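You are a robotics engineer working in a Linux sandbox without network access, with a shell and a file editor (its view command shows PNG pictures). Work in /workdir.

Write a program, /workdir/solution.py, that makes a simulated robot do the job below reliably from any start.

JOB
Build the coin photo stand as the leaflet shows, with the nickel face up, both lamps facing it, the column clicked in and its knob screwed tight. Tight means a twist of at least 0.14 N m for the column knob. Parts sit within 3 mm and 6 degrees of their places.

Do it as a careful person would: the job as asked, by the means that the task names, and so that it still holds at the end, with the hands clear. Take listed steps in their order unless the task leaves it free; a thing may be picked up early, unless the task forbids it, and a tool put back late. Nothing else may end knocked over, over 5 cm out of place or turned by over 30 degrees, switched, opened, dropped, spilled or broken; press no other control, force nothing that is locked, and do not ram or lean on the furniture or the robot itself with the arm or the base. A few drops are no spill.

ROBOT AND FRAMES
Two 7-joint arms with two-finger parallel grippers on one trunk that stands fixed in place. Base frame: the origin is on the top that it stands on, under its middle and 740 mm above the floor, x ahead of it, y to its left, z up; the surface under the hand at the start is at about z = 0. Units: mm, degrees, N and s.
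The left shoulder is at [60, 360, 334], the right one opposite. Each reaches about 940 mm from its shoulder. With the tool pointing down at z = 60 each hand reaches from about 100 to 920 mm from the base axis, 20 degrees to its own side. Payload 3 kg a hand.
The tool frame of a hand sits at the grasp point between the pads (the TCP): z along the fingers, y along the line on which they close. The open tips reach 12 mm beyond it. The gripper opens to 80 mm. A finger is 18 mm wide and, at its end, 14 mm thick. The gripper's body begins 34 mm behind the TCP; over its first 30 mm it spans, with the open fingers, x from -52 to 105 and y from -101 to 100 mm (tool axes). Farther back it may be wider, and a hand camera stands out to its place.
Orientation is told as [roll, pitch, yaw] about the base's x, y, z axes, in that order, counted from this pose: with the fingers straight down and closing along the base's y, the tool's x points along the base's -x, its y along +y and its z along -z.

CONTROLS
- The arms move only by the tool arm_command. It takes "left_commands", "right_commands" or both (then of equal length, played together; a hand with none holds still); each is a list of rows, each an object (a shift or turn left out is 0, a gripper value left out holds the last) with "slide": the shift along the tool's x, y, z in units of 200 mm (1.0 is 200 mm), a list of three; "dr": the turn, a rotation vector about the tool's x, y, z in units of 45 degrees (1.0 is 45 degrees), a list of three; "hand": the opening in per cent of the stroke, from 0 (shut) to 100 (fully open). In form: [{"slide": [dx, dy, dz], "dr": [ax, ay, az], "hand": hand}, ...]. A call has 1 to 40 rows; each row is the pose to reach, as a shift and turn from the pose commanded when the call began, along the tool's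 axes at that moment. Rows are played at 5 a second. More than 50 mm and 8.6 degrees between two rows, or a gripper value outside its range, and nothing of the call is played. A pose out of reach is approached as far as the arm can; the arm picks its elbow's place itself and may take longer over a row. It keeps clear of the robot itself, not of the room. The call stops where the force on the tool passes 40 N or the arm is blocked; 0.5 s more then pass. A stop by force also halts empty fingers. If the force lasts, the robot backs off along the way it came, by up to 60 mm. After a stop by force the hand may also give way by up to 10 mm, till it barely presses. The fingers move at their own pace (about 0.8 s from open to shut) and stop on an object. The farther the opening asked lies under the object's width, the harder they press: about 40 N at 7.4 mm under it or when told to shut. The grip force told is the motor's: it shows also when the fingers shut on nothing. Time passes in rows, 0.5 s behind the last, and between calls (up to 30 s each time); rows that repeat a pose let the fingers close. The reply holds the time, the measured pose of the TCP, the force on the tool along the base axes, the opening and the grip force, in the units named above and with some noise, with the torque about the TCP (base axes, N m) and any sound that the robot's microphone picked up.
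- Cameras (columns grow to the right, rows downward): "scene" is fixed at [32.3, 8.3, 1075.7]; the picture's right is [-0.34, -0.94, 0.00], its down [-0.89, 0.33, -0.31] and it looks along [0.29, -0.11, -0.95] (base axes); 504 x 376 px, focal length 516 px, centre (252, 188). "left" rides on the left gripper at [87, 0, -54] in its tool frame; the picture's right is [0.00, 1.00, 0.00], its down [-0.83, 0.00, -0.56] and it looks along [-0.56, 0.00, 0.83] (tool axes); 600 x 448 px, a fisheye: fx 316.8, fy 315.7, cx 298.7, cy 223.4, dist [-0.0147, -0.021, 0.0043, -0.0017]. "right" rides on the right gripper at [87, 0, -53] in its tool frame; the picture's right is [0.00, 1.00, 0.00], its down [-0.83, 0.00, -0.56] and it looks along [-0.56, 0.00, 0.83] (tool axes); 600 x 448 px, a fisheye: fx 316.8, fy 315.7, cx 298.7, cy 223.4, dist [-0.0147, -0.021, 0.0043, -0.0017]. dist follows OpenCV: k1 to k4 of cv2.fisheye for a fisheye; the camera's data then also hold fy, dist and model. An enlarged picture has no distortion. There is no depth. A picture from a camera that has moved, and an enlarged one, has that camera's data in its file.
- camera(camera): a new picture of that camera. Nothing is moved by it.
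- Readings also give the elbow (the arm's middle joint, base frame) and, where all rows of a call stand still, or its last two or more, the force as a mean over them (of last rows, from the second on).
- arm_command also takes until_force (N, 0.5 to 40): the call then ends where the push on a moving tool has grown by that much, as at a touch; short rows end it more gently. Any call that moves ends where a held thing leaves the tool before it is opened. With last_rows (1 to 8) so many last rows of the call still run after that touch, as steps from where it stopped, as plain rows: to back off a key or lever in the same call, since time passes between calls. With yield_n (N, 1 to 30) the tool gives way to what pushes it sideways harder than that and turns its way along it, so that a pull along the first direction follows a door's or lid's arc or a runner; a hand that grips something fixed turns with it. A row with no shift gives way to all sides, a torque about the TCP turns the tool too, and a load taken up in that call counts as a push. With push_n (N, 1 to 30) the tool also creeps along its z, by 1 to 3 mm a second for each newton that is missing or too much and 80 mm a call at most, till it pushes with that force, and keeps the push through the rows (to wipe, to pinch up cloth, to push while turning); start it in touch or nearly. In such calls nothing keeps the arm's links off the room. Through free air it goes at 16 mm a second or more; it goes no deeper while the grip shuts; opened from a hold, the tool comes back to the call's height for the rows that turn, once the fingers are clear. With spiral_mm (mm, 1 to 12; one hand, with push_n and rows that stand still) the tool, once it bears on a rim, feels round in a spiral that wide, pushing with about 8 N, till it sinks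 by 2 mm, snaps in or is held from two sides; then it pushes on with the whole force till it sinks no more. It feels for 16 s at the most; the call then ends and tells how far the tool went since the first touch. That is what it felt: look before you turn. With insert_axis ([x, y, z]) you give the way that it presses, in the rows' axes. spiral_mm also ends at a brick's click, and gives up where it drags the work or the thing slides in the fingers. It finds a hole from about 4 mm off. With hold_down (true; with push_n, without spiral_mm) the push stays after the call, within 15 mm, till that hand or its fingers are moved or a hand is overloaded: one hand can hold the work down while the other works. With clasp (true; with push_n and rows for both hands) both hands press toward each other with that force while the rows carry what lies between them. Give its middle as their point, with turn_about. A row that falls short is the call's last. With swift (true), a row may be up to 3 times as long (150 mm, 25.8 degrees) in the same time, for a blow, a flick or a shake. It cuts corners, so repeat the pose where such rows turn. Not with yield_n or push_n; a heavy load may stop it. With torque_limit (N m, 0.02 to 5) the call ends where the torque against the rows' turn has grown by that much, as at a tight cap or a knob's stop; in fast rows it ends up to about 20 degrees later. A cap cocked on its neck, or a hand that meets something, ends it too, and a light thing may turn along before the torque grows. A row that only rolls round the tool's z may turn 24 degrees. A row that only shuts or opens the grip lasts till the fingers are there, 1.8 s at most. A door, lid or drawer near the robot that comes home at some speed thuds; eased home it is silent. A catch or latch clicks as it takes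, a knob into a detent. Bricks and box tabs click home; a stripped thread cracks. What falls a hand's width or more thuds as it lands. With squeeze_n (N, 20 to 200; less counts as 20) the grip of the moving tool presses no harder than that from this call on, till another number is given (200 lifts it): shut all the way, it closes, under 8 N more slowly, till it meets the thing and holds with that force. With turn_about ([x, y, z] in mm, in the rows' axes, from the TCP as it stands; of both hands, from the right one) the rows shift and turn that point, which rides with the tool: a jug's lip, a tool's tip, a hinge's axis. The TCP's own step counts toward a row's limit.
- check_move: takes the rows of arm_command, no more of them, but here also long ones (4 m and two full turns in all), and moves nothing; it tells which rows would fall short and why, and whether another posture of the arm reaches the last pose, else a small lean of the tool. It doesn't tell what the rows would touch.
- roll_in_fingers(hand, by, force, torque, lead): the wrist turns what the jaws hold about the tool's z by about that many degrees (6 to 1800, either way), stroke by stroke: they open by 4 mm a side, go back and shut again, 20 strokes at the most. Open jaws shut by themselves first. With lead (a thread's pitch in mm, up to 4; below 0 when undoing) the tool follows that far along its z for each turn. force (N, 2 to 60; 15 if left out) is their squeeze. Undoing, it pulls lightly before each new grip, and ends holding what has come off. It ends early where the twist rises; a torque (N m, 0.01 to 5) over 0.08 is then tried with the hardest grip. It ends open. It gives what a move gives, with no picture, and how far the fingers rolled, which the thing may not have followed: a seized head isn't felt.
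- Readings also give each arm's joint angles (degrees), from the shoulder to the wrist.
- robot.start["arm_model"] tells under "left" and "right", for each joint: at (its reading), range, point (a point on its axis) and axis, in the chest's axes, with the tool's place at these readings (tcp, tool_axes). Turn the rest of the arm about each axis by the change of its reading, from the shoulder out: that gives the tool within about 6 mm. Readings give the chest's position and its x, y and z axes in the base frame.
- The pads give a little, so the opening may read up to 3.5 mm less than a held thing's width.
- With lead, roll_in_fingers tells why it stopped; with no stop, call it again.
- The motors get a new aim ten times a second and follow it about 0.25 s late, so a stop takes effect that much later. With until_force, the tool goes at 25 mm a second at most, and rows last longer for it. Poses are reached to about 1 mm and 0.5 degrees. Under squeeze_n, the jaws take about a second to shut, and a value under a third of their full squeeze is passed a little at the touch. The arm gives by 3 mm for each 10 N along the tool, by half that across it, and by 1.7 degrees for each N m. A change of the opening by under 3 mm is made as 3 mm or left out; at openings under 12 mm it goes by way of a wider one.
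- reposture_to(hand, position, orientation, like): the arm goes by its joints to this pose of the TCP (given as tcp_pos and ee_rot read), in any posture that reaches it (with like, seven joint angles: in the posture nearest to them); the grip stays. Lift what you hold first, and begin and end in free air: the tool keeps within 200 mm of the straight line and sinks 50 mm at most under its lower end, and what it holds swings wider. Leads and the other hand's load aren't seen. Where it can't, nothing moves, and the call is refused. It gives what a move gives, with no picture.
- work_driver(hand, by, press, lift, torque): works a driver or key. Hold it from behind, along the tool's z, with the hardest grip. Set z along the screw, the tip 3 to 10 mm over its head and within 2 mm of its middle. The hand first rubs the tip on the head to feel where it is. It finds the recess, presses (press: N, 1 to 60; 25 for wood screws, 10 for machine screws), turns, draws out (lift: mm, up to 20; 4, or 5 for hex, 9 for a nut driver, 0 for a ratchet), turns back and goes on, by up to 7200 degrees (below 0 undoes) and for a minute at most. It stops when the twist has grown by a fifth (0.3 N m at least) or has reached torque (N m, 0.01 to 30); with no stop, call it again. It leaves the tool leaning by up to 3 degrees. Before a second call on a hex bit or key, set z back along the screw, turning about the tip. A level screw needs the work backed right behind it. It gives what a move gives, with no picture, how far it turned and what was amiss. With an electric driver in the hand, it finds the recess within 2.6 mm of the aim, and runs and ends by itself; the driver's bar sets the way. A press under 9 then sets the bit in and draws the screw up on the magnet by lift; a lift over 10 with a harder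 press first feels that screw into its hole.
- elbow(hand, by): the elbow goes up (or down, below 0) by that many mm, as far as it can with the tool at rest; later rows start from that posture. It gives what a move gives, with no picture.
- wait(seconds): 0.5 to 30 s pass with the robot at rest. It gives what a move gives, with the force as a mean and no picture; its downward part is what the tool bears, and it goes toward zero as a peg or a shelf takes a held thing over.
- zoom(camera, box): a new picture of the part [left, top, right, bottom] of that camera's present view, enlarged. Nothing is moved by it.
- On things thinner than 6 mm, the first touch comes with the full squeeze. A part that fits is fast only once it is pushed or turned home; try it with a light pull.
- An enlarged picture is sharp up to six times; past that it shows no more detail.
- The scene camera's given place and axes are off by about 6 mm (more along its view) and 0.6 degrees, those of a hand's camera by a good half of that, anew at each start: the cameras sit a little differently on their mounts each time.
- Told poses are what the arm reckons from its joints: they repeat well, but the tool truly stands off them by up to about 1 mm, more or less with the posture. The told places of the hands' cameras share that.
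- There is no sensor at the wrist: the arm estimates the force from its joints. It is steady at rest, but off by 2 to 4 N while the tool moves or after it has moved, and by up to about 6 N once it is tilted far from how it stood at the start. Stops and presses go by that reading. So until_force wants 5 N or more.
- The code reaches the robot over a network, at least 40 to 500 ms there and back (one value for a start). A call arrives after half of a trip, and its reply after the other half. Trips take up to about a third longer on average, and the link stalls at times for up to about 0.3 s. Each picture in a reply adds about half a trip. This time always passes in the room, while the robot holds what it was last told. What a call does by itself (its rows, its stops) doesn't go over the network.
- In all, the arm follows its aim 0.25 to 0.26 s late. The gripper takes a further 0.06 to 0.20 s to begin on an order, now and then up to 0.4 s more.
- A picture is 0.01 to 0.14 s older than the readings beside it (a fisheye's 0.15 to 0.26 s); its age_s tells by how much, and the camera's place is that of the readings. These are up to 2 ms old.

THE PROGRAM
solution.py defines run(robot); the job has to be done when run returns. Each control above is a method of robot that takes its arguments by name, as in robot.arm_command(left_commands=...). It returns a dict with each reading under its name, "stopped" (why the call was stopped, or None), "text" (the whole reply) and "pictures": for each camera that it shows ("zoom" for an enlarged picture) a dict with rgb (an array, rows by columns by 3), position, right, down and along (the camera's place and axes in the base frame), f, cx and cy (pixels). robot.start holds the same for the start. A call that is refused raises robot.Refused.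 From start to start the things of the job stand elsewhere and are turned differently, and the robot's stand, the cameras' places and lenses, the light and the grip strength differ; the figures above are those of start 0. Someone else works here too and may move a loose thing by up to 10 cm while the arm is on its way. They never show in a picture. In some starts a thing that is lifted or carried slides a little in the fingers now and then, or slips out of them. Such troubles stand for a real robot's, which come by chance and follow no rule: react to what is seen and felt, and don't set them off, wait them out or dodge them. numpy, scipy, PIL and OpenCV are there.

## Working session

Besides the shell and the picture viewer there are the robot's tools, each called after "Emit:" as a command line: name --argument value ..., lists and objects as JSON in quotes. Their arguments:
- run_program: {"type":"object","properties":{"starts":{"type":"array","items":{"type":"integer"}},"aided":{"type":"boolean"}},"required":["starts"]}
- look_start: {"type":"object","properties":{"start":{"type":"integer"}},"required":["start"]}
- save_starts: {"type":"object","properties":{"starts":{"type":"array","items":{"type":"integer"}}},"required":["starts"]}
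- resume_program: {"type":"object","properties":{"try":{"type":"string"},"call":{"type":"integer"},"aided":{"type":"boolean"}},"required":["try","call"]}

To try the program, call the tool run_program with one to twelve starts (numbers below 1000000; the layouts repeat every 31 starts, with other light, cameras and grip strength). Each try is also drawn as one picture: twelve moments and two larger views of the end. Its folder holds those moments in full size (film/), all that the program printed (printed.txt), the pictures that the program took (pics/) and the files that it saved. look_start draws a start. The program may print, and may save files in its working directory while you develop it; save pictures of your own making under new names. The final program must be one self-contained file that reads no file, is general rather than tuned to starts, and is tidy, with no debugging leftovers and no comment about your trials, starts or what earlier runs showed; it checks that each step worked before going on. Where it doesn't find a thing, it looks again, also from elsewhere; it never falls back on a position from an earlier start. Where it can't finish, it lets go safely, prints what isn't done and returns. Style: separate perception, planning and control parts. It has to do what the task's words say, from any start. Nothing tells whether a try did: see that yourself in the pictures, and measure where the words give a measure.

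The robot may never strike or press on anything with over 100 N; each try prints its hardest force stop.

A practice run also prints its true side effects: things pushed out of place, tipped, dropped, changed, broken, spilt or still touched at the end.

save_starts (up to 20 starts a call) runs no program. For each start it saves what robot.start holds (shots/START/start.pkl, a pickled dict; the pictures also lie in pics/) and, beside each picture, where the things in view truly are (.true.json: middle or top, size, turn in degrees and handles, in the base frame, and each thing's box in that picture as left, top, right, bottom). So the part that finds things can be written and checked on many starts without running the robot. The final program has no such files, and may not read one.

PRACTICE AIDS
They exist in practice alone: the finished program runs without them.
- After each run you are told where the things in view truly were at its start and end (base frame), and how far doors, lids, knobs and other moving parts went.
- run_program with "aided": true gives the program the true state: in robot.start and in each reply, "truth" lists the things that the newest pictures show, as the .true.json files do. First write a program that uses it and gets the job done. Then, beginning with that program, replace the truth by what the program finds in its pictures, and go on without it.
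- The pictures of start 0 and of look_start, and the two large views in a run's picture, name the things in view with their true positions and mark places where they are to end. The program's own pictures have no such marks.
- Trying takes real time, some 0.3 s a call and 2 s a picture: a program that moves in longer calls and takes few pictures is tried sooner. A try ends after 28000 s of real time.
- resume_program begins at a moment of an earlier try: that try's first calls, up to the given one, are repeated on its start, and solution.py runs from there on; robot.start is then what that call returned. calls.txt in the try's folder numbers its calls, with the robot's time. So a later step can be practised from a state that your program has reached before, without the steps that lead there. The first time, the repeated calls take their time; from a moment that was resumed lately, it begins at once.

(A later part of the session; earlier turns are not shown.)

```bash
cd /workdir; grep -c leant runs/050*/log.txt | tr '\n' ' '; echo; awk '/== knob 0/{p=1} p' runs/050_start25/log.txt | grep -E "# (plan|SETBACK|found|held|==)|queeze|STOP|out of reach" | grep -v roll | sed 's/ F \[.*M \[[^]]*\]//; s/arm_ . commands=4 queeze_n=[0-9.]*/TAKE/; s/; the commanded.*//; s/  */ /g' | cut -c1-190
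```

```text
runs/050_start118/log.txt:0 runs/050_start141/log.txt:0 runs/050_start149/log.txt:0 runs/050_start25/log.txt:0 runs/050_start54/log.txt:0 runs/050_start56/log.txt:0 
 # == knob 0
 # plan [ 203.52 -196.46 19.58] [-0.12 0.07 0.99] right 7.75 7.55 0.03 seat
488 t657 arm_ r commands=6 il_force=10 [ 199.2 -194.6 23.9] [ 19. -4. -78.] w 46.8 g 0.1 STOP 
 # SETBACK the fingers met something
 # == knob 1
490 t660 arm_ r commands=9 [ 196.6 -195.7 32.8] [ 19. -3. -78.] w 46.8 g 0.1 right hand out of reach, approached as far as the arm can: row 3 (row 3: the arm would meet the robot's body; sho
 # plan [ 202.94 -195.22 14.54] [-0.33 -0.01 0.94] right 16.66 15.22 0.03 seat
 # SETBACK the arm finds no way there
 # == knob 2
492 t678 arm_ r commands=9 [ 196.6 -195.8 32.8] [ 19. -3. -78.] w 46.8 g 0.0 right hand out of reach, approached as far as the arm can: row 1 (row 1: the arm would meet the robot's body; sho
 # plan [ 202.94 -195.22 14.54] [-0.33 -0.01 0.94] right 9.34 15.46 0.03 seat
506 t706 TAKE [ 201.9 -194.6 20.8] [ 9. 0. -89.] w 33.4 g 26.0 
 # held 0.88 [-0.49 -2.24 -0.47 -1.92 -0.21 0. ]
 # held 0.87 [ 0.38 -0.48 -0.13 -1.01 -0.12 0. ]
532 t732 arm_ r commands=12 il_force=9 [277.5 142.7 157.5] [-2. 0. 93.] w 33.4 g 25.9 STOP 
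 # == macro camera 0
 # plan [ 154.25 -136.3 19.08] [-1. -0. 0.09] right 5.44 14.72 5.0 [ 255.06 -359.83 16. ]
558 t941 arm_ r commands=6 [ 130.4 -145.1 45.7] [18. 5. 1.] w 52.6 g 0.0 right hand out of reach, approached as far as the arm can: row 5 (row 5: the arm would meet the robot's body; short b
559 t941 arm_ r commands=2 [ 130.5 -145. 45.7] [18. 5. 1.] w 52.6 g 0.1 right hand out of reach, approached as far as the arm can: row 1 (row 1: the arm would meet the robot's body; short by
560 t942 arm_ r commands=2 [ 130.5 -145. 45.7] [18. 5. 1.] w 52.6 g 0.1 right hand out of reach, approached as far as the arm can: row 1 (row 1: the arm would meet the robot's body; short by
 # SETBACK the arm falls short
 # == macro camera 1
561 t943 arm_ r commands=8 [ 130.5 -145. 45.7] [18. 5. 1.] w 52.6 g 0.0 right hand out of reach, approached as far as the arm can: row 1 (row 1: the arm would meet the robot's body; short by
 # plan [ 152.74 -137.72 20.11] [-1. -0.02 0.09] left 15.79 25.07 5.0 [584.94 299.83 16. ]
 # SETBACK the arm finds no way there
 # == macro camera 2
 # plan [ 152.6 -137.4 20.04] [-1. -0.01 0.09] left 5.03 8.04 5.0 [ 290. -420.35 16. ]
590 t995 TAKE [ 129.6 -136.4 21.9] [ 0. -5. 180.] w 38.6 g 25.8 
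 # held 0.85 [-0.38 -0.49 0.01 0. -0.08 -0.04]
601 t1010 arm_ l commands=9 il_force=9 [ 290.4 -358.2 21.6] [-0. -5. 90.] w 38.6 g 25.9 STOP 
 # == macro camera 3
 # plan [ 290.22 -379.91 19.08] [0. 1. 0.09] left 39.98 9.44 45.0 [550. 320. 0.]
620 t1036 TAKE [ 291.2 -355.9 21.9] [ 0. 40. 90.] w 39.4 g 26.2 
627 t1047 repo l [560.7 321.9 192.4] [ 0. -46. -135.] q [-14,24,9,109,24,86,-150] w 0.0 g 18.7 dq11 STOP heard: thud stopped (left hand): the held thing left the tool
 # SETBACK the macro camera is not where it was
 # == macro camera 4
 # found macro camera 0.65 [637.13 294.66 19. ] [ 0.94 -0.34 0.09]
 # plan [637.1 294.89 19.16] [ 0.94 -0.34 0.09] left 45.0 DRAG [22.5 38.97 0. ]
 # == macro camera 5
 # SETBACK the macro camera is not where it was
 # == macro camera 6
 # found macro camera 0.62 [640.91 301.14 18.81] [ 0.92 -0.39 0.09]
 # plan [640.83 301.3 18.98] [ 0.92 -0.39 0.09] left 51.78 18.68 50.0 [ 322.16 -355.63 16. ]
697 t1198 TAKE [643.8 302.4 26.7] [ 23. 48. 173.] w 38.9 g 26.2 
698 t1200 arm_ l commands=7 [643.8 302.8 57.6] [ 23. 48. 173.] w 3.8 g 0.1 STOP stopped in row 7 (left hand): the held thing left the tool
 # SETBACK the macro camera is not where it was
 # == macro camera 7
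 # found macro camera 0.6 [637.08 273.42 19. ] [ 0.89 -0.45 0.09]
 # plan [637.11 273.38 19.17] [ 0.89 -0.45 0.09] left 52.0 DRAG [ 0. 65. 0.]
 # == macro camera 8
 # SETBACK the macro camera is not where it was
 # == macro camera 9
 # found macro camera 0.63 [625.95 280.01 19.3 ] [ 0.86 -0.51 0.09]
 # plan [625.99 279.94 19.37] [ 0.86 -0.51 0.09] left 52.0 DRAG [ 0. 65. 0.]
 # == macro camera 10
 # SETBACK the macro camera is not where it was
 # == macro camera 11
 # found macro camera 0.63 [607.85 269.45 19.62] [ 0.77 -0.63 0.09]
 # plan [608.07 269.25 19.47] [ 0.77 -0.63 0.09] left 57.0 DRAG [ 0. 65. 0.]
 # == macro camera 12
 # SETBACK the macro camera is not where it was
 # == macro camera 13
 # found macro camera 0.69 [595.32 279.76 18.31] [ 0.71 -0.69 0.09]
 # plan [595.51 280.18 18.89] [ 0.72 -0.69 0.09] left 51.78 15.33 50.0 [578.07 348.98 16. ]
840 t1542 TAKE [599.5 280.4 27.4] [ 23. 48. 152.] w 38.9 g 25.7 
 # held 0.85 [ 0.37 -0.72 -0.12 0.17 0.04 -0.17]
850 t1555 arm_ l commands=8 il_force=9 [548.5 318.3 28.1] [ 0. 50. 46.] w 38.9 g 26.2 STOP 
 # == macro camera 14
 # plan [548.38 322.72 19.13] [-0.71 -0.7 0.09] left 15.8 9.71 5.0 [584.94 299.83 16. ]
871 t1583 TAKE [530.4 307.5 26.7] [-15. 5. 45.] w 39.1 g 25.7 
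 # held 0.77 [ 0.74 0.21 0.02 0. -0.16 0.33]
882 t1597 arm_ l commands=9 il_force=9 [530.6 331. 27.1] [ 0. 5. -30.] w 39.1 g 25.9 STOP 
 # == macro camera 15
 # plan [549.44 316.6 19.2 ] [-0.87 0.49 0.09] left 39.98 10.98 45.0 [550. 320. 0.]
901 t1623 TAKE [529. 328.3 21.6] [ 0. 40. 151.] w 39.1 g 25.3 
906 t1634 repo l [477.8 364. 394.3] [ -0. 0. -63.] q [2,-25,-2,135,-1,70,-63] w 0.0 g 19.3 dq2 STOP heard: thud stopped (left hand): the held thing left the tool
 # SETBACK the macro camera is not where it was
 # == macro camera 16
```

```bash
cd /workdir && ls && wc -l src/*.py && cat src/i_task.py
```

```text
__pycache__
build.sh
dev
pics
runs
shots
solution.py
src
start0
   260 src/a_geometry.py
   188 src/b_shapes.py
   216 src/c_view.py
   183 src/d_detect.py
   190 src/e_track.py
    94 src/f_kin.py
   671 src/g_plan.py
   212 src/h_control.py
   538 src/i_task.py
  2552 total


# ======================================================================================
# Control: looking round
# ======================================================================================

CLEAR_HEIGHT = 330.0
# Places of the left tool (x, y, yaw, pitch) from which its camera overlooks the table.
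SURVEYS = (((393, 430, 0, 20), (484, 300, 0, 33), (350, 170, 0, 17), (452, 30, 0, 28)),
           ((330, 400, -40, 5), (520, 380, -60, 15), (480, 150, -120, 10), (300, 60, -60, 10)))
SEARCH_ORDER = (BASE, LEAFLET, STAGE_BOARD, CAMERA_BOARD, ARM, SPACER, STAGE, COLUMN, CAMERA, TUBE, CAPSULE,
                KNOB, LAMP)


def note(*words):
    pass


def detail(thing):
    return thing.centre, thing.shape.radius + 8


class Scout:
    """Moves the hands' cameras about and keeps the model of the world up to date."""

    def __init__(self, robot):
        self.world = World()
        self.arms = {side: Arm(robot, side, self.world) for side in SIDES}
        self.arm = self.arms["left"]

    def use(self, side):
        """Makes one arm the working arm; the other gets out of its way as far as it can."""
        with suppress(NoWay):
            self.arms[opposite(side)].park()
        self.arm = self.arms[side]
        return self.arm

    def survey(self, stations):
        """Views of the whole table from above."""
        views = []
        for side in sorted(SIDES, key=lambda side: side != self.arm.side):
            arm, sign = self.use(side), SIDES[side]
            for x, y, yaw, pitch in stations:
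                place = shift(x, max(sign * y, self.world.wall + 175), 318)
                tool = place @ turn(Z, sign * yaw) @ turn(Y, pitch) @ DOWN
                posture = best_posture(side, tool, [], self.world.obstacles(side), arm.posture)[0]
                if posture is not None:
                    with suppress(NoWay):
                        arm.travel(tool, posture)
                        views += arm.look()
        return views

    def view(self, thing, earlier, details=1):
        """Views of a thing from a good place that differs from the earlier ones."""
        arm = self.arm
        for tool, posture in plan_look(self.world, arm.side, arm.posture, thing, earlier):
            with suppress(NoWay):
                arm.travel(tool, posture)
                return arm.look(*[detail(thing)] * details)
        return []

    def missing(self):
        return [kind for kind in SEARCH_ORDER if self.world.count(kind) < max(1, STEPS.count(kind))]

    def search(self, views, hints=()):
        """Looks in some views for all things whose place isn't known."""
        world = self.world
        for kind in self.missing() if views else ():
            wanted = max(1, STEPS.count(kind)) - world.count(kind)
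            for _, thing in find(kind, views, world.things, wanted, hints):
                note("found", kind.name, _, thing.centre, thing.pose[:3, 2])
                world.add(thing)

    def explore(self):
        """Finds all things, and how the cameras sit on their mounts."""
        world = self.world
        for arm in self.arms.values():
            arm.go(raised(arm.tool, max(0, CLEAR_HEIGHT - arm.tool[2, 3])))
        world.wall, views = find_wall(self.arms["right"].look()), []
        for stations in SURVEYS:
            views += self.survey(stations)
            if not world.count(BASE):
                world.things = [thing for _, thing in find(BASE, views, [])]
                for base in world.things:
                    calibrate(base, views, (8, 5, 3, 2, 1.2, 0.8))
            self.search(views)
            if not self.missing():
                break
        if not world.count(BASE) or not world.count(LEAFLET):
            raise Setback("the stand's base or the leaflet can't be found")
        world.wall, world.unexplored = find_wall(views), [LOW_LAYER] * bool(self.missing())
        base = world.the(BASE)
        for side in sorted(SIDES, key=lambda side: side != self.arm.side):
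            self.use(side)
            close = []
            for _ in range(3):
                close += self.view(base, close)
            views += close
        before = base.centre
        calibrate(base, views, (14, 9, 5, 3, 2, 1.2, 0.8, 0.5, 0.35), world.blockers(base))
        for thing in world.things:      # the views from above have shown all things off by the same way
            if thing is not base:
                thing.pose = pose((base.centre - before) * (1, 1, 0)) @ thing.pose
        self.search(views)
        world.unexplored = []
        for part in world.loose_parts():
            part.views = best_views(part.kind, part.centre, views, 6)
            measure(part, part.views, world.blockers(part))
            orient(part, views, world.blockers(part))

    def track_base(self, views):
        """Follows the base if it has been nudged; raises if neither it nor a part on it shows at its place."""
        world, base = self.world, self.world.the(BASE)
        trial = base.at(base.pose)
        support = measure_base(trial, views, world.blockers(base))
        note("base", support, pose_to_twist(inverse(base.pose) @ trial.pose))
        if support > 0.45:
            world.move_base(trial.pose)
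        elif not any(support_in_place(part, views, world.blockers(part)) > 0.55
                     for part in world.parts() if part.seat is not None):
            raise Misplaced(base)

    def check_others(self, views, known):
        """Raises if a wide view shows that some other part has been moved."""
        for part in self.world.movable_parts():
            if part is not known and has_left(part, views[:1], self.world.blockers(part)):
                if part.seat is not None:
                    self.track_base(views[:1])
                raise Misplaced(part)

    def search_seats(self, lost):
        """Looks for a lost part in and over the seats that it was near."""
        world, kind = self.world, lost.kind
        for seat in world.free_seats(kind) if world.count(BASE) else ():
            goal, views = Thing(kind, world.seat_pose(seat)), []
            if kind in self.missing() and length((goal.centre - lost.centre)[:2]) < 110:
                for _ in range(2):
                    views += self.view(goal, views)
                part = find_at_seat(kind, goal.pose, views, world.blockers())
                if part:
                    world.add(part)
                    if is_home(part, goal.pose) and kind not in FASTENED:
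                        part.pose, part.seat = goal.pose, seat

    def find_again(self, lost=None):
        """Looks for what is missing: first round where it was last seen, then all over the table."""
        world, views = self.world, []
        world.forget(lost)
        self.arm.rise(240)
        world.unexplored = [LOW_LAYER]
        if lost:
            self.search_seats(lost)
        for stations in (None, *SURVEYS)[not lost:]:
            if not self.missing():
                break
            if stations:
                views += self.survey(stations)
            for _ in range(0 if stations else 3):
                views += self.view(Thing(SURROUNDINGS, pose(lost.centre * (1, 1, 0))), views, 0)
            for part in world.loose_parts():
                if has_left(part, views, world.blockers(part)):
                    world.forget(part)
            self.search(views, [lost.centre] if lost else [])
        world.unexplored = []


# ======================================================================================
# Control: the job
# ======================================================================================

HOVER = 9.0
SEATED = 1.5
LIGHT, GENTLE, FIRM = 8.0, 14.0, 36.0       # pushes, in newtons
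KNOB_TORQUE, KNOB_LEAD = 0.26, 1.0
NUDGES = [0 * X, *(1.1 * turn(Z, heading)[:3, 0] for heading in (0, 180, 60, 240, 120, 300))]
ATTEMPTS, SEARCHES = 20, 4


class Builder(Scout):
    """Carries out the leaflet's steps."""

    def __init__(self, robot):
        super().__init__(robot)
        self.grasp = None       # the grasp that the hand is at or on its way to
        self.lost = None        # a thing that was found missing from its place

    def build(self):
        """Works till the stand is seen complete; raises if a step fails too often."""
        self.explore()
        attempts = Counter()
        while attempts[steps := self.world.undone()] < ATTEMPTS:
            note("==", steps[0].name if steps else "review", attempts[steps])
            if COLUMN not in steps and not self.world.clicked:
                raise Setback("the column has come out of its catch")
            try:
                self.withdraw()
                self.find_what_is_needed()
                if not self.world.undone():
                    return self.review()
                self.advance(attempts[steps])
            except (Setback, self.arm.robot.Refused) as error:
                self.learn_from(error)
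            attempts[steps] += 1
        raise Setback("a step failed too often")

    def learn_from(self, error):
        """Keeps in mind what has to be looked for again, or which grasp has failed."""
        note("SETBACK", error)
        print(f"Trying again: {error}.")
        if isinstance(error, Misplaced):
            self.lost = error.thing
        elif self.grasp:
            self.world.failures.append((self.grasp, np.inf if isinstance(error, NoWay) else 4))

    def leave(self):
        """Lets go of what is still held and takes the hand away from the work."""
        for _ in range(3):
            try:
                self.withdraw()
                return self.arm.park()
            except (Setback, self.arm.robot.Refused) as error:
                self.learn_from(error)

    def find_what_is_needed(self):
        world, lost = self.world, self.lost
        self.grasp = self.lost = None
        for searches in itertools.count():
            if not lost and world.count(BASE) and (world.next_parts() or not world.undone()):
                return
            if searches == SEARCHES:
                raise LookupError("a part can't be found")
            self.find_again(lost)
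            lost = None

    def review(self):
        """Looks once more at the parts that stand free on the base."""
        for part in self.world.parts():
            if part.kind in (TUBE, LAMP):
                self.confirm(part, self.view(part, []))

    def advance(self, attempt):
        """Takes the next part to its seat or nearer to it; if it is shut in, moves its neighbour instead."""
        parts = self.world.next_parts()
        part, needed = parts[attempt // 3 % len(parts)], max(0.3, 0.48 - 0.05 * attempt)
        plan = self.prepare(part, plan_transfer, needed)
        if plan is None:
            part = in_the_way(self.world, part)
            plan = part and self.prepare(part, plan_moving, needed)
        if plan is None:
            raise Setback(f"there is no way to grasp the {parts[0].kind.name}")
        note("plan", part.centre, part.pose[:3, 2], plan[0].side, angle_between(plan[0].tool[:3, 2], -Z), *(["HANDOVER"] if isinstance(plan, Handover) else ["DRAG", plan.way] if isinstance(plan, Drag) else [plan.cost, angle_between(plan.place.tool[:3, 2], -Z), "seat" if plan.seat is not None else plan.goal[:3, 3]]))
        {Transfer: self.carry, Handover: self.hand_over, Drag: self.drag}[type(plan)](part, plan, needed)

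    def withdraw(self):
        """Sets down what the hand still holds and lifts the hand off the work."""
        arm, part = self.arm, self.arm.held
        if part:
            if spare_room(arm.tool[None], arm.opening, arm.load, self.world.obstacles(arm.side, part)).min() < 15:
                arm.move(raised(arm.tool, 25 + self.world.depth(part)), SLOW)
            self.check_hold()
            transfer = plan_putting_away(self.world, part, arm.side, Hold(0, arm.width + 1, inverse(arm.hold)))
            if transfer is None:
                raise Setback(f"there is no place for the {part.kind.name}")
            self.deliver(transfer)
        if arm.opening < 8:
            arm.open(30)
        if spare_room(arm.tool[None], arm.opening, None, self.world.obstacles(arm.side)).min() < 12:
            arm.move(pose(40 * way_out(arm.tool)) @ arm.tool, SLOW)

    def inspect(self, part, views, needed):
        """Refines a part's pose with new views, if they show that it is still there."""
        blockers = self.world.blockers(part)
        trial = part.at(part.pose)
        support = measure(trial, views, blockers)
        note("inspect", support, trial.centre - part.centre)
        if support < needed or length(trial.centre - part.centre) > 8:
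            raise Misplaced(part)
        self.check_others(views, part)
        if length(trial.centre - part.centre) > 3:
            part.pose, part.views = trial.pose, []
        part.views = views + part.views[:4]
        measure(part, part.views, blockers)

    def examine(self, part, needed):
        """Looks at a part from near; from two sides unless it lies flat."""
        seen = []
        for index in range(2):
            views = self.view(part, seen) if index == 0 or not is_flat(part) else []
            if views:
                self.inspect(part, views, needed)
                seen += views
        orient(part, part.views, self.world.blockers(part))

    def prepare(self, part, planner, needed):
        """Examines a part with the arm that suits it; returns what the planner makes of it."""
        def plan(method, cost_of_change):
            unroll(part)
            return method(self.world, part, {side: cost_of_change * (side != self.arm.side) for side in SIDES})

        draft = plan(plan_usual, 1.5)
        self.use(draft.pick.side if draft
                 else max(SIDES, key=lambda side: len(plan_look(self.world, side, PARKED, part))))
        self.examine(part, needed)
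        return plan(planner, 5)

    def reach(self, part, grasp, needed):
        """Brings the fingers to a part, with a last look on the way; returns the tool pose that fits it."""
        arm, self.grasp = self.use(grasp.side), grasp
        approach = inverse(part.pose) @ grasp.tool
        arm.open(grasp.opening)
        arm.travel(pose(APPROACH * way_out(grasp.tool)) @ grasp.tool, grasp.posture)
        self.inspect(part, arm.look(detail(part)), needed)
        tool = part.pose @ approach
        arm.go(pose((APPROACH - 5) * way_out(tool)) @ tool, SLOW)
        arm.move(tool, SLOW, until_force=10)
        if apart(arm.tool, tool) > 3:
            raise Setback("the fingers met something")
        return tool

    def drag(self, part, plan, needed):
        """Pulls a part over the table with a light push on its top."""
        self.reach(part, plan.touch, needed)
        arm = self.arm
        arm.press(LIGHT, 8)
        arm.move(pose(plan.way) @ arm.tool, CREEP, push_n=LIGHT, insert_axis=arm.downward)
        part.pose, part.views = pose(plan.way) @ part.pose, []
        arm.go(raised(arm.tool, APPROACH), SLOW)

    def carry(self, part, transfer, needed):
        """Carries out a transfer; a part whose catch or thread has taken already is left in its seat."""
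        try:
            self.pick_up(part, transfer.pick, transfer.hold, needed)
        except Stuck:
            if part.kind not in FASTENED or transfer.seat is None:
                raise
            self.finish(part, transfer, transfer.goal)
        else:
            self.deliver(transfer)

    def pick_up(self, part, pick, hold, needed):
        depth, tool = self.world.depth(part), self.reach(part, pick, needed)
        arm = self.arm
        try:
            arm.take(part, hold.width, tool @ inverse(hold.tool))
        except Setback:
            arm.open(pick.opening + 6)
            raise
        part.views = []
        if depth and not arm.move(raised(arm.commanded, depth), SLOW, until_force=12):
            arm.open(pick.opening)
            raise Stuck(f"the {part.kind.name} is stuck in its seat")
        for pace in (SLOW, FAST):
            with suppress(NoWay):
                arm.go(raised(arm.commanded, 30), pace)

    def hand_over(self, part, plan, needed):
        """Takes a part up and passes it to the other hand, which becomes the working one."""
        self.pick_up(part, plan.pick, plan.hold, needed)
        giver, taker = self.arm, self.arms[plan.take.side]
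        giver.travel(plan.give.tool, plan.give.posture)
        self.check_hold()
        tool, leaver = part.pose @ plan.new_hold.tool, taker
        taker.open(plan.take.opening)
        taker.travel(tool @ shift(z=-HANDS_APART), plan.take.posture)
        try:
            taker.go(tool @ shift(z=-45))
            if not taker.move(tool, SLOW, until_force=10) or apart(taker.tool, tool) > 4:
                raise Setback("the hands can't meet")
            taker.take(part, plan.new_hold.width, part.pose)
            self.arm, leaver = taker, giver
        finally:
            leaver.open((plan.give if leaver is giver else plan.take).opening)
            leaver.move(leaver.tool @ shift(z=-40), SLOW)
            leaver.move(leaver.tool @ shift(z=40 - HANDS_APART))
            leaver.park()

    def check_hold(self):
        """Measures how the part sits in the fingers; returns the views."""
        arm, part = self.arm, self.arm.held
        views = arm.look((part.pose[:3, 3], length(part.shape.high[:2]) + 14), detail(part))
        measure_held(part, arm.tool, views, self.world.blockers(part))
        arm.hold = inverse(arm.tool) @ part.pose
        return views

    def aim(self, transfer):
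        """Measures the held part and its seat in the same views; returns the part's goal."""
        arm, part, views = self.arm, self.arm.held, self.check_hold()
        goal = transfer.goal if transfer.seat is None else self.locate_seat(transfer, views)
        tool, obstacles = goal @ inverse(arm.hold), self.world.obstacles(arm.side, part)
        note("room", spare_room(tool[None], arm.opening, None, obstacles).min())
        if spare_room(tool[None], arm.opening, None, obstacles).min() < -5:
            raise Setback(f"the {part.kind.name} has shifted too far in the fingers")
        return goal

    def locate_seat(self, transfer, views):
        """The pose that the held part is to have in its seat, as some views show that."""
        world, part = self.world, self.arm.held
        self.track_base(views)
        self.check_others(views, part)
        seat = world.seat_pose(transfer.seat)
        if part.kind is CAMERA:
            guide = world.the(ARM)
            spreads = (1.5, 1.5, 0.3, 0.3, 0.3, 2)
            fit_pose(guide, views, (2, 1.2, 0.7, 0.45), guide.pose, spreads, world.blockers(guide))
            note("guide", pose_to_twist(inverse(world.seat_pose(guide.seat)) @ guide.pose))
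            seat[:2, 3] = (guide.pose @ inverse(guide.seat) @ transfer.seat)[:2, 3]
        goals = [seat @ twin for twin in part.kind.twins]
        return min(goals, key=lambda goal: np.abs(goal - transfer.goal)[:3, :3].sum())

    def line_up(self, goal, height):
        """Brings the held part to a height over its goal; returns the tool's pose that would bring it home."""
        arm, part = self.arm, self.arm.held
        arm.go(raised(goal, height) @ inverse(arm.hold), SLOW)
        miss = (goal[:3, 3] - part.pose[:3, 3]) * (1, 1, 0)
        note("miss", miss)
        return pose(miss * (np.abs(miss) > 0.6)) @ goal @ inverse(arm.hold)

    def lower(self, goal, entry):
        """Lowers the held part onto or into its goal till it meets something."""
        arm, home = self.arm, self.line_up(goal, entry + 5)
        if arm.move(raised(home, entry - 12 if entry > 7 else -7), CREEP, until_force=9) and entry > 7:
            arm.move(raised(home, -7), 4, until_force=11)
        note("down", pose_to_twist(inverse(goal) @ arm.held.pose))

    def ease_in(self, goal):
        """Feels for the way home without a push; returns whether the held part got there."""
        arm, part, kind = self.arm, self.arm.held, self.arm.held.kind
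        for nudge in NUDGES:
            if not arm.feel(raised(self.line_up(pose(nudge) @ goal, kind.entry + 4), kind.drop)):
                self.check_hold()
            note("down", pose_to_twist(inverse(goal) @ part.pose))
            if part.pose[2, 3] - goal[2, 3] < kind.drop + SEATED or not self.world.clicked:
                return True
        return False

    def insert(self, transfer):
        """Brings the held part home; returns its goal, or None if it doesn't go in."""
        arm, part, kind = self.arm, self.arm.held, self.arm.held.kind

        def gap():
            return part.pose[2, 3] - goal[2, 3] - kind.thread

        goal = self.aim(transfer)
        arm.go(raised(goal, kind.entry + HOVER) @ inverse(arm.hold), SLOW)
        goal, stalls = self.aim(transfer), 0
        if kind.drop:
            return goal if self.ease_in(goal) else None
        self.lower(goal, kind.entry)
        while gap() > SEATED and stalls < 2:
            before = gap()
            if stalls and before > max(SEATED + 1, kind.entry - kind.thread - 4):
                arm.press(GENTLE, 8, spiral_mm=3)
            else:
                arm.press(kind.push if stalls else GENTLE, 8 + int(before / 3))
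            self.check_hold()
            note("gap", pose_to_twist(inverse(goal) @ part.pose))
            if length((part.pose - goal)[:2, 3]) > 5:
                return None
            stalls = 0 if gap() < before - 1.5 else stalls + 1
        if kind is COLUMN and (gap() < 6 or self.world.clicked):
            return goal if self.click_in() else None
        return goal if gap() < SEATED + 1 else None

    def click_in(self):
        """Pushes the column home; returns whether it was heard to click."""
        arm, world = self.arm, self.world
        for _ in range(2):
            if not world.clicked:
                arm.press(COLUMN.push, 8)
        if not world.clicked:
            arm.move(raised(arm.tool, -20), CREEP, until_force=FIRM)
        return world.clicked

    def tighten(self, goal):
        """Screws the knob down, with the fingertips kept off what it clamps; returns whether it got tight."""
        arm = self.arm
        station = np.append(arm.tool[:2, 3], goal[2, 3] + 20)
        for _ in range(6):
            tight = arm.screw(KNOB_TORQUE, KNOB_LEAD)
            if tight or arm.stopped:
                return tight
            arm.open(50)
            arm.move(pose(station, (align(arm.tool[:3, 2], -Z) @ arm.tool)[:3, :3]), SLOW)
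        return False

    def confirm(self, part, views):
        """Raises unless a part is seen in its seat; before that, it looks from other sides."""
        for look_again in (True, True, False):
            seen = find_at_seat(part.kind, part.pose, views, self.world.blockers(part))
            if seen and is_home(seen, part.pose):
                return self.check_others(views, part)
            views = views + (self.view(part, views) if look_again else [])
        raise Misplaced(part)

    def deliver(self, transfer):
        """Carries the held part to its seat or to a place to set it down, and lets it go there."""
        arm, part, self.grasp = self.arm, self.arm.held, transfer.place
        entry = part.kind.entry if transfer.seat is not None else 0
        like = posture_near(arm.side, raised(transfer.place.tool, entry + 28), transfer.place.posture)
        arm.travel(raised(transfer.goal, entry + 28) @ inverse(arm.hold), like)
        if transfer.seat is None:
            goal = self.aim(transfer)
            self.lower(goal, 0)
        else:
            for _ in range(3):
                goal = self.insert(transfer)
                if goal is not None:
                    break
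                arm.go(raised(arm.tool, transfer.goal[2, 3] + entry + 22 - part.pose[2, 3]), SLOW)
            else:
                raise Setback(f"the {part.kind.name} doesn't go in")
        self.finish(part, transfer, goal)

    def finish(self, part, transfer, goal):
        """Lets a part go at its goal, the knob once it is screwed down, and sees that it has stayed there."""
        arm = self.arm
        tight = part.kind is not KNOB or transfer.seat is None or self.tighten(goal)
        arm.open(transfer.place.opening)
        part.pose = settled(part.at(goal)) if transfer.seat is None else goal
        if tight and transfer.seat is not None:
            part.seat, self.world.failures = transfer.seat, []
        with suppress(NoWay):
            arm.go(pose(25 * way_out(arm.tool)) @ arm.tool, SLOW)
            arm.go(pose(30 * way_out(arm.tool)) @ arm.commanded)
        if part.seat is not None and part.kind not in FASTENED:
            self.confirm(part, arm.look(detail(part)))


def run(robot):
    builder = Builder(robot)
    try:
        builder.build()
        print("The stand is built.")
    except Exception as error:
        undone = [kind.name for kind in builder.world.undone()] or ["the last check"]
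        print(f"Stopped: {error}. Not done: {', '.join(undone)}.")
        note("FAILED", _tb.format_exc())
    builder.leave()
```

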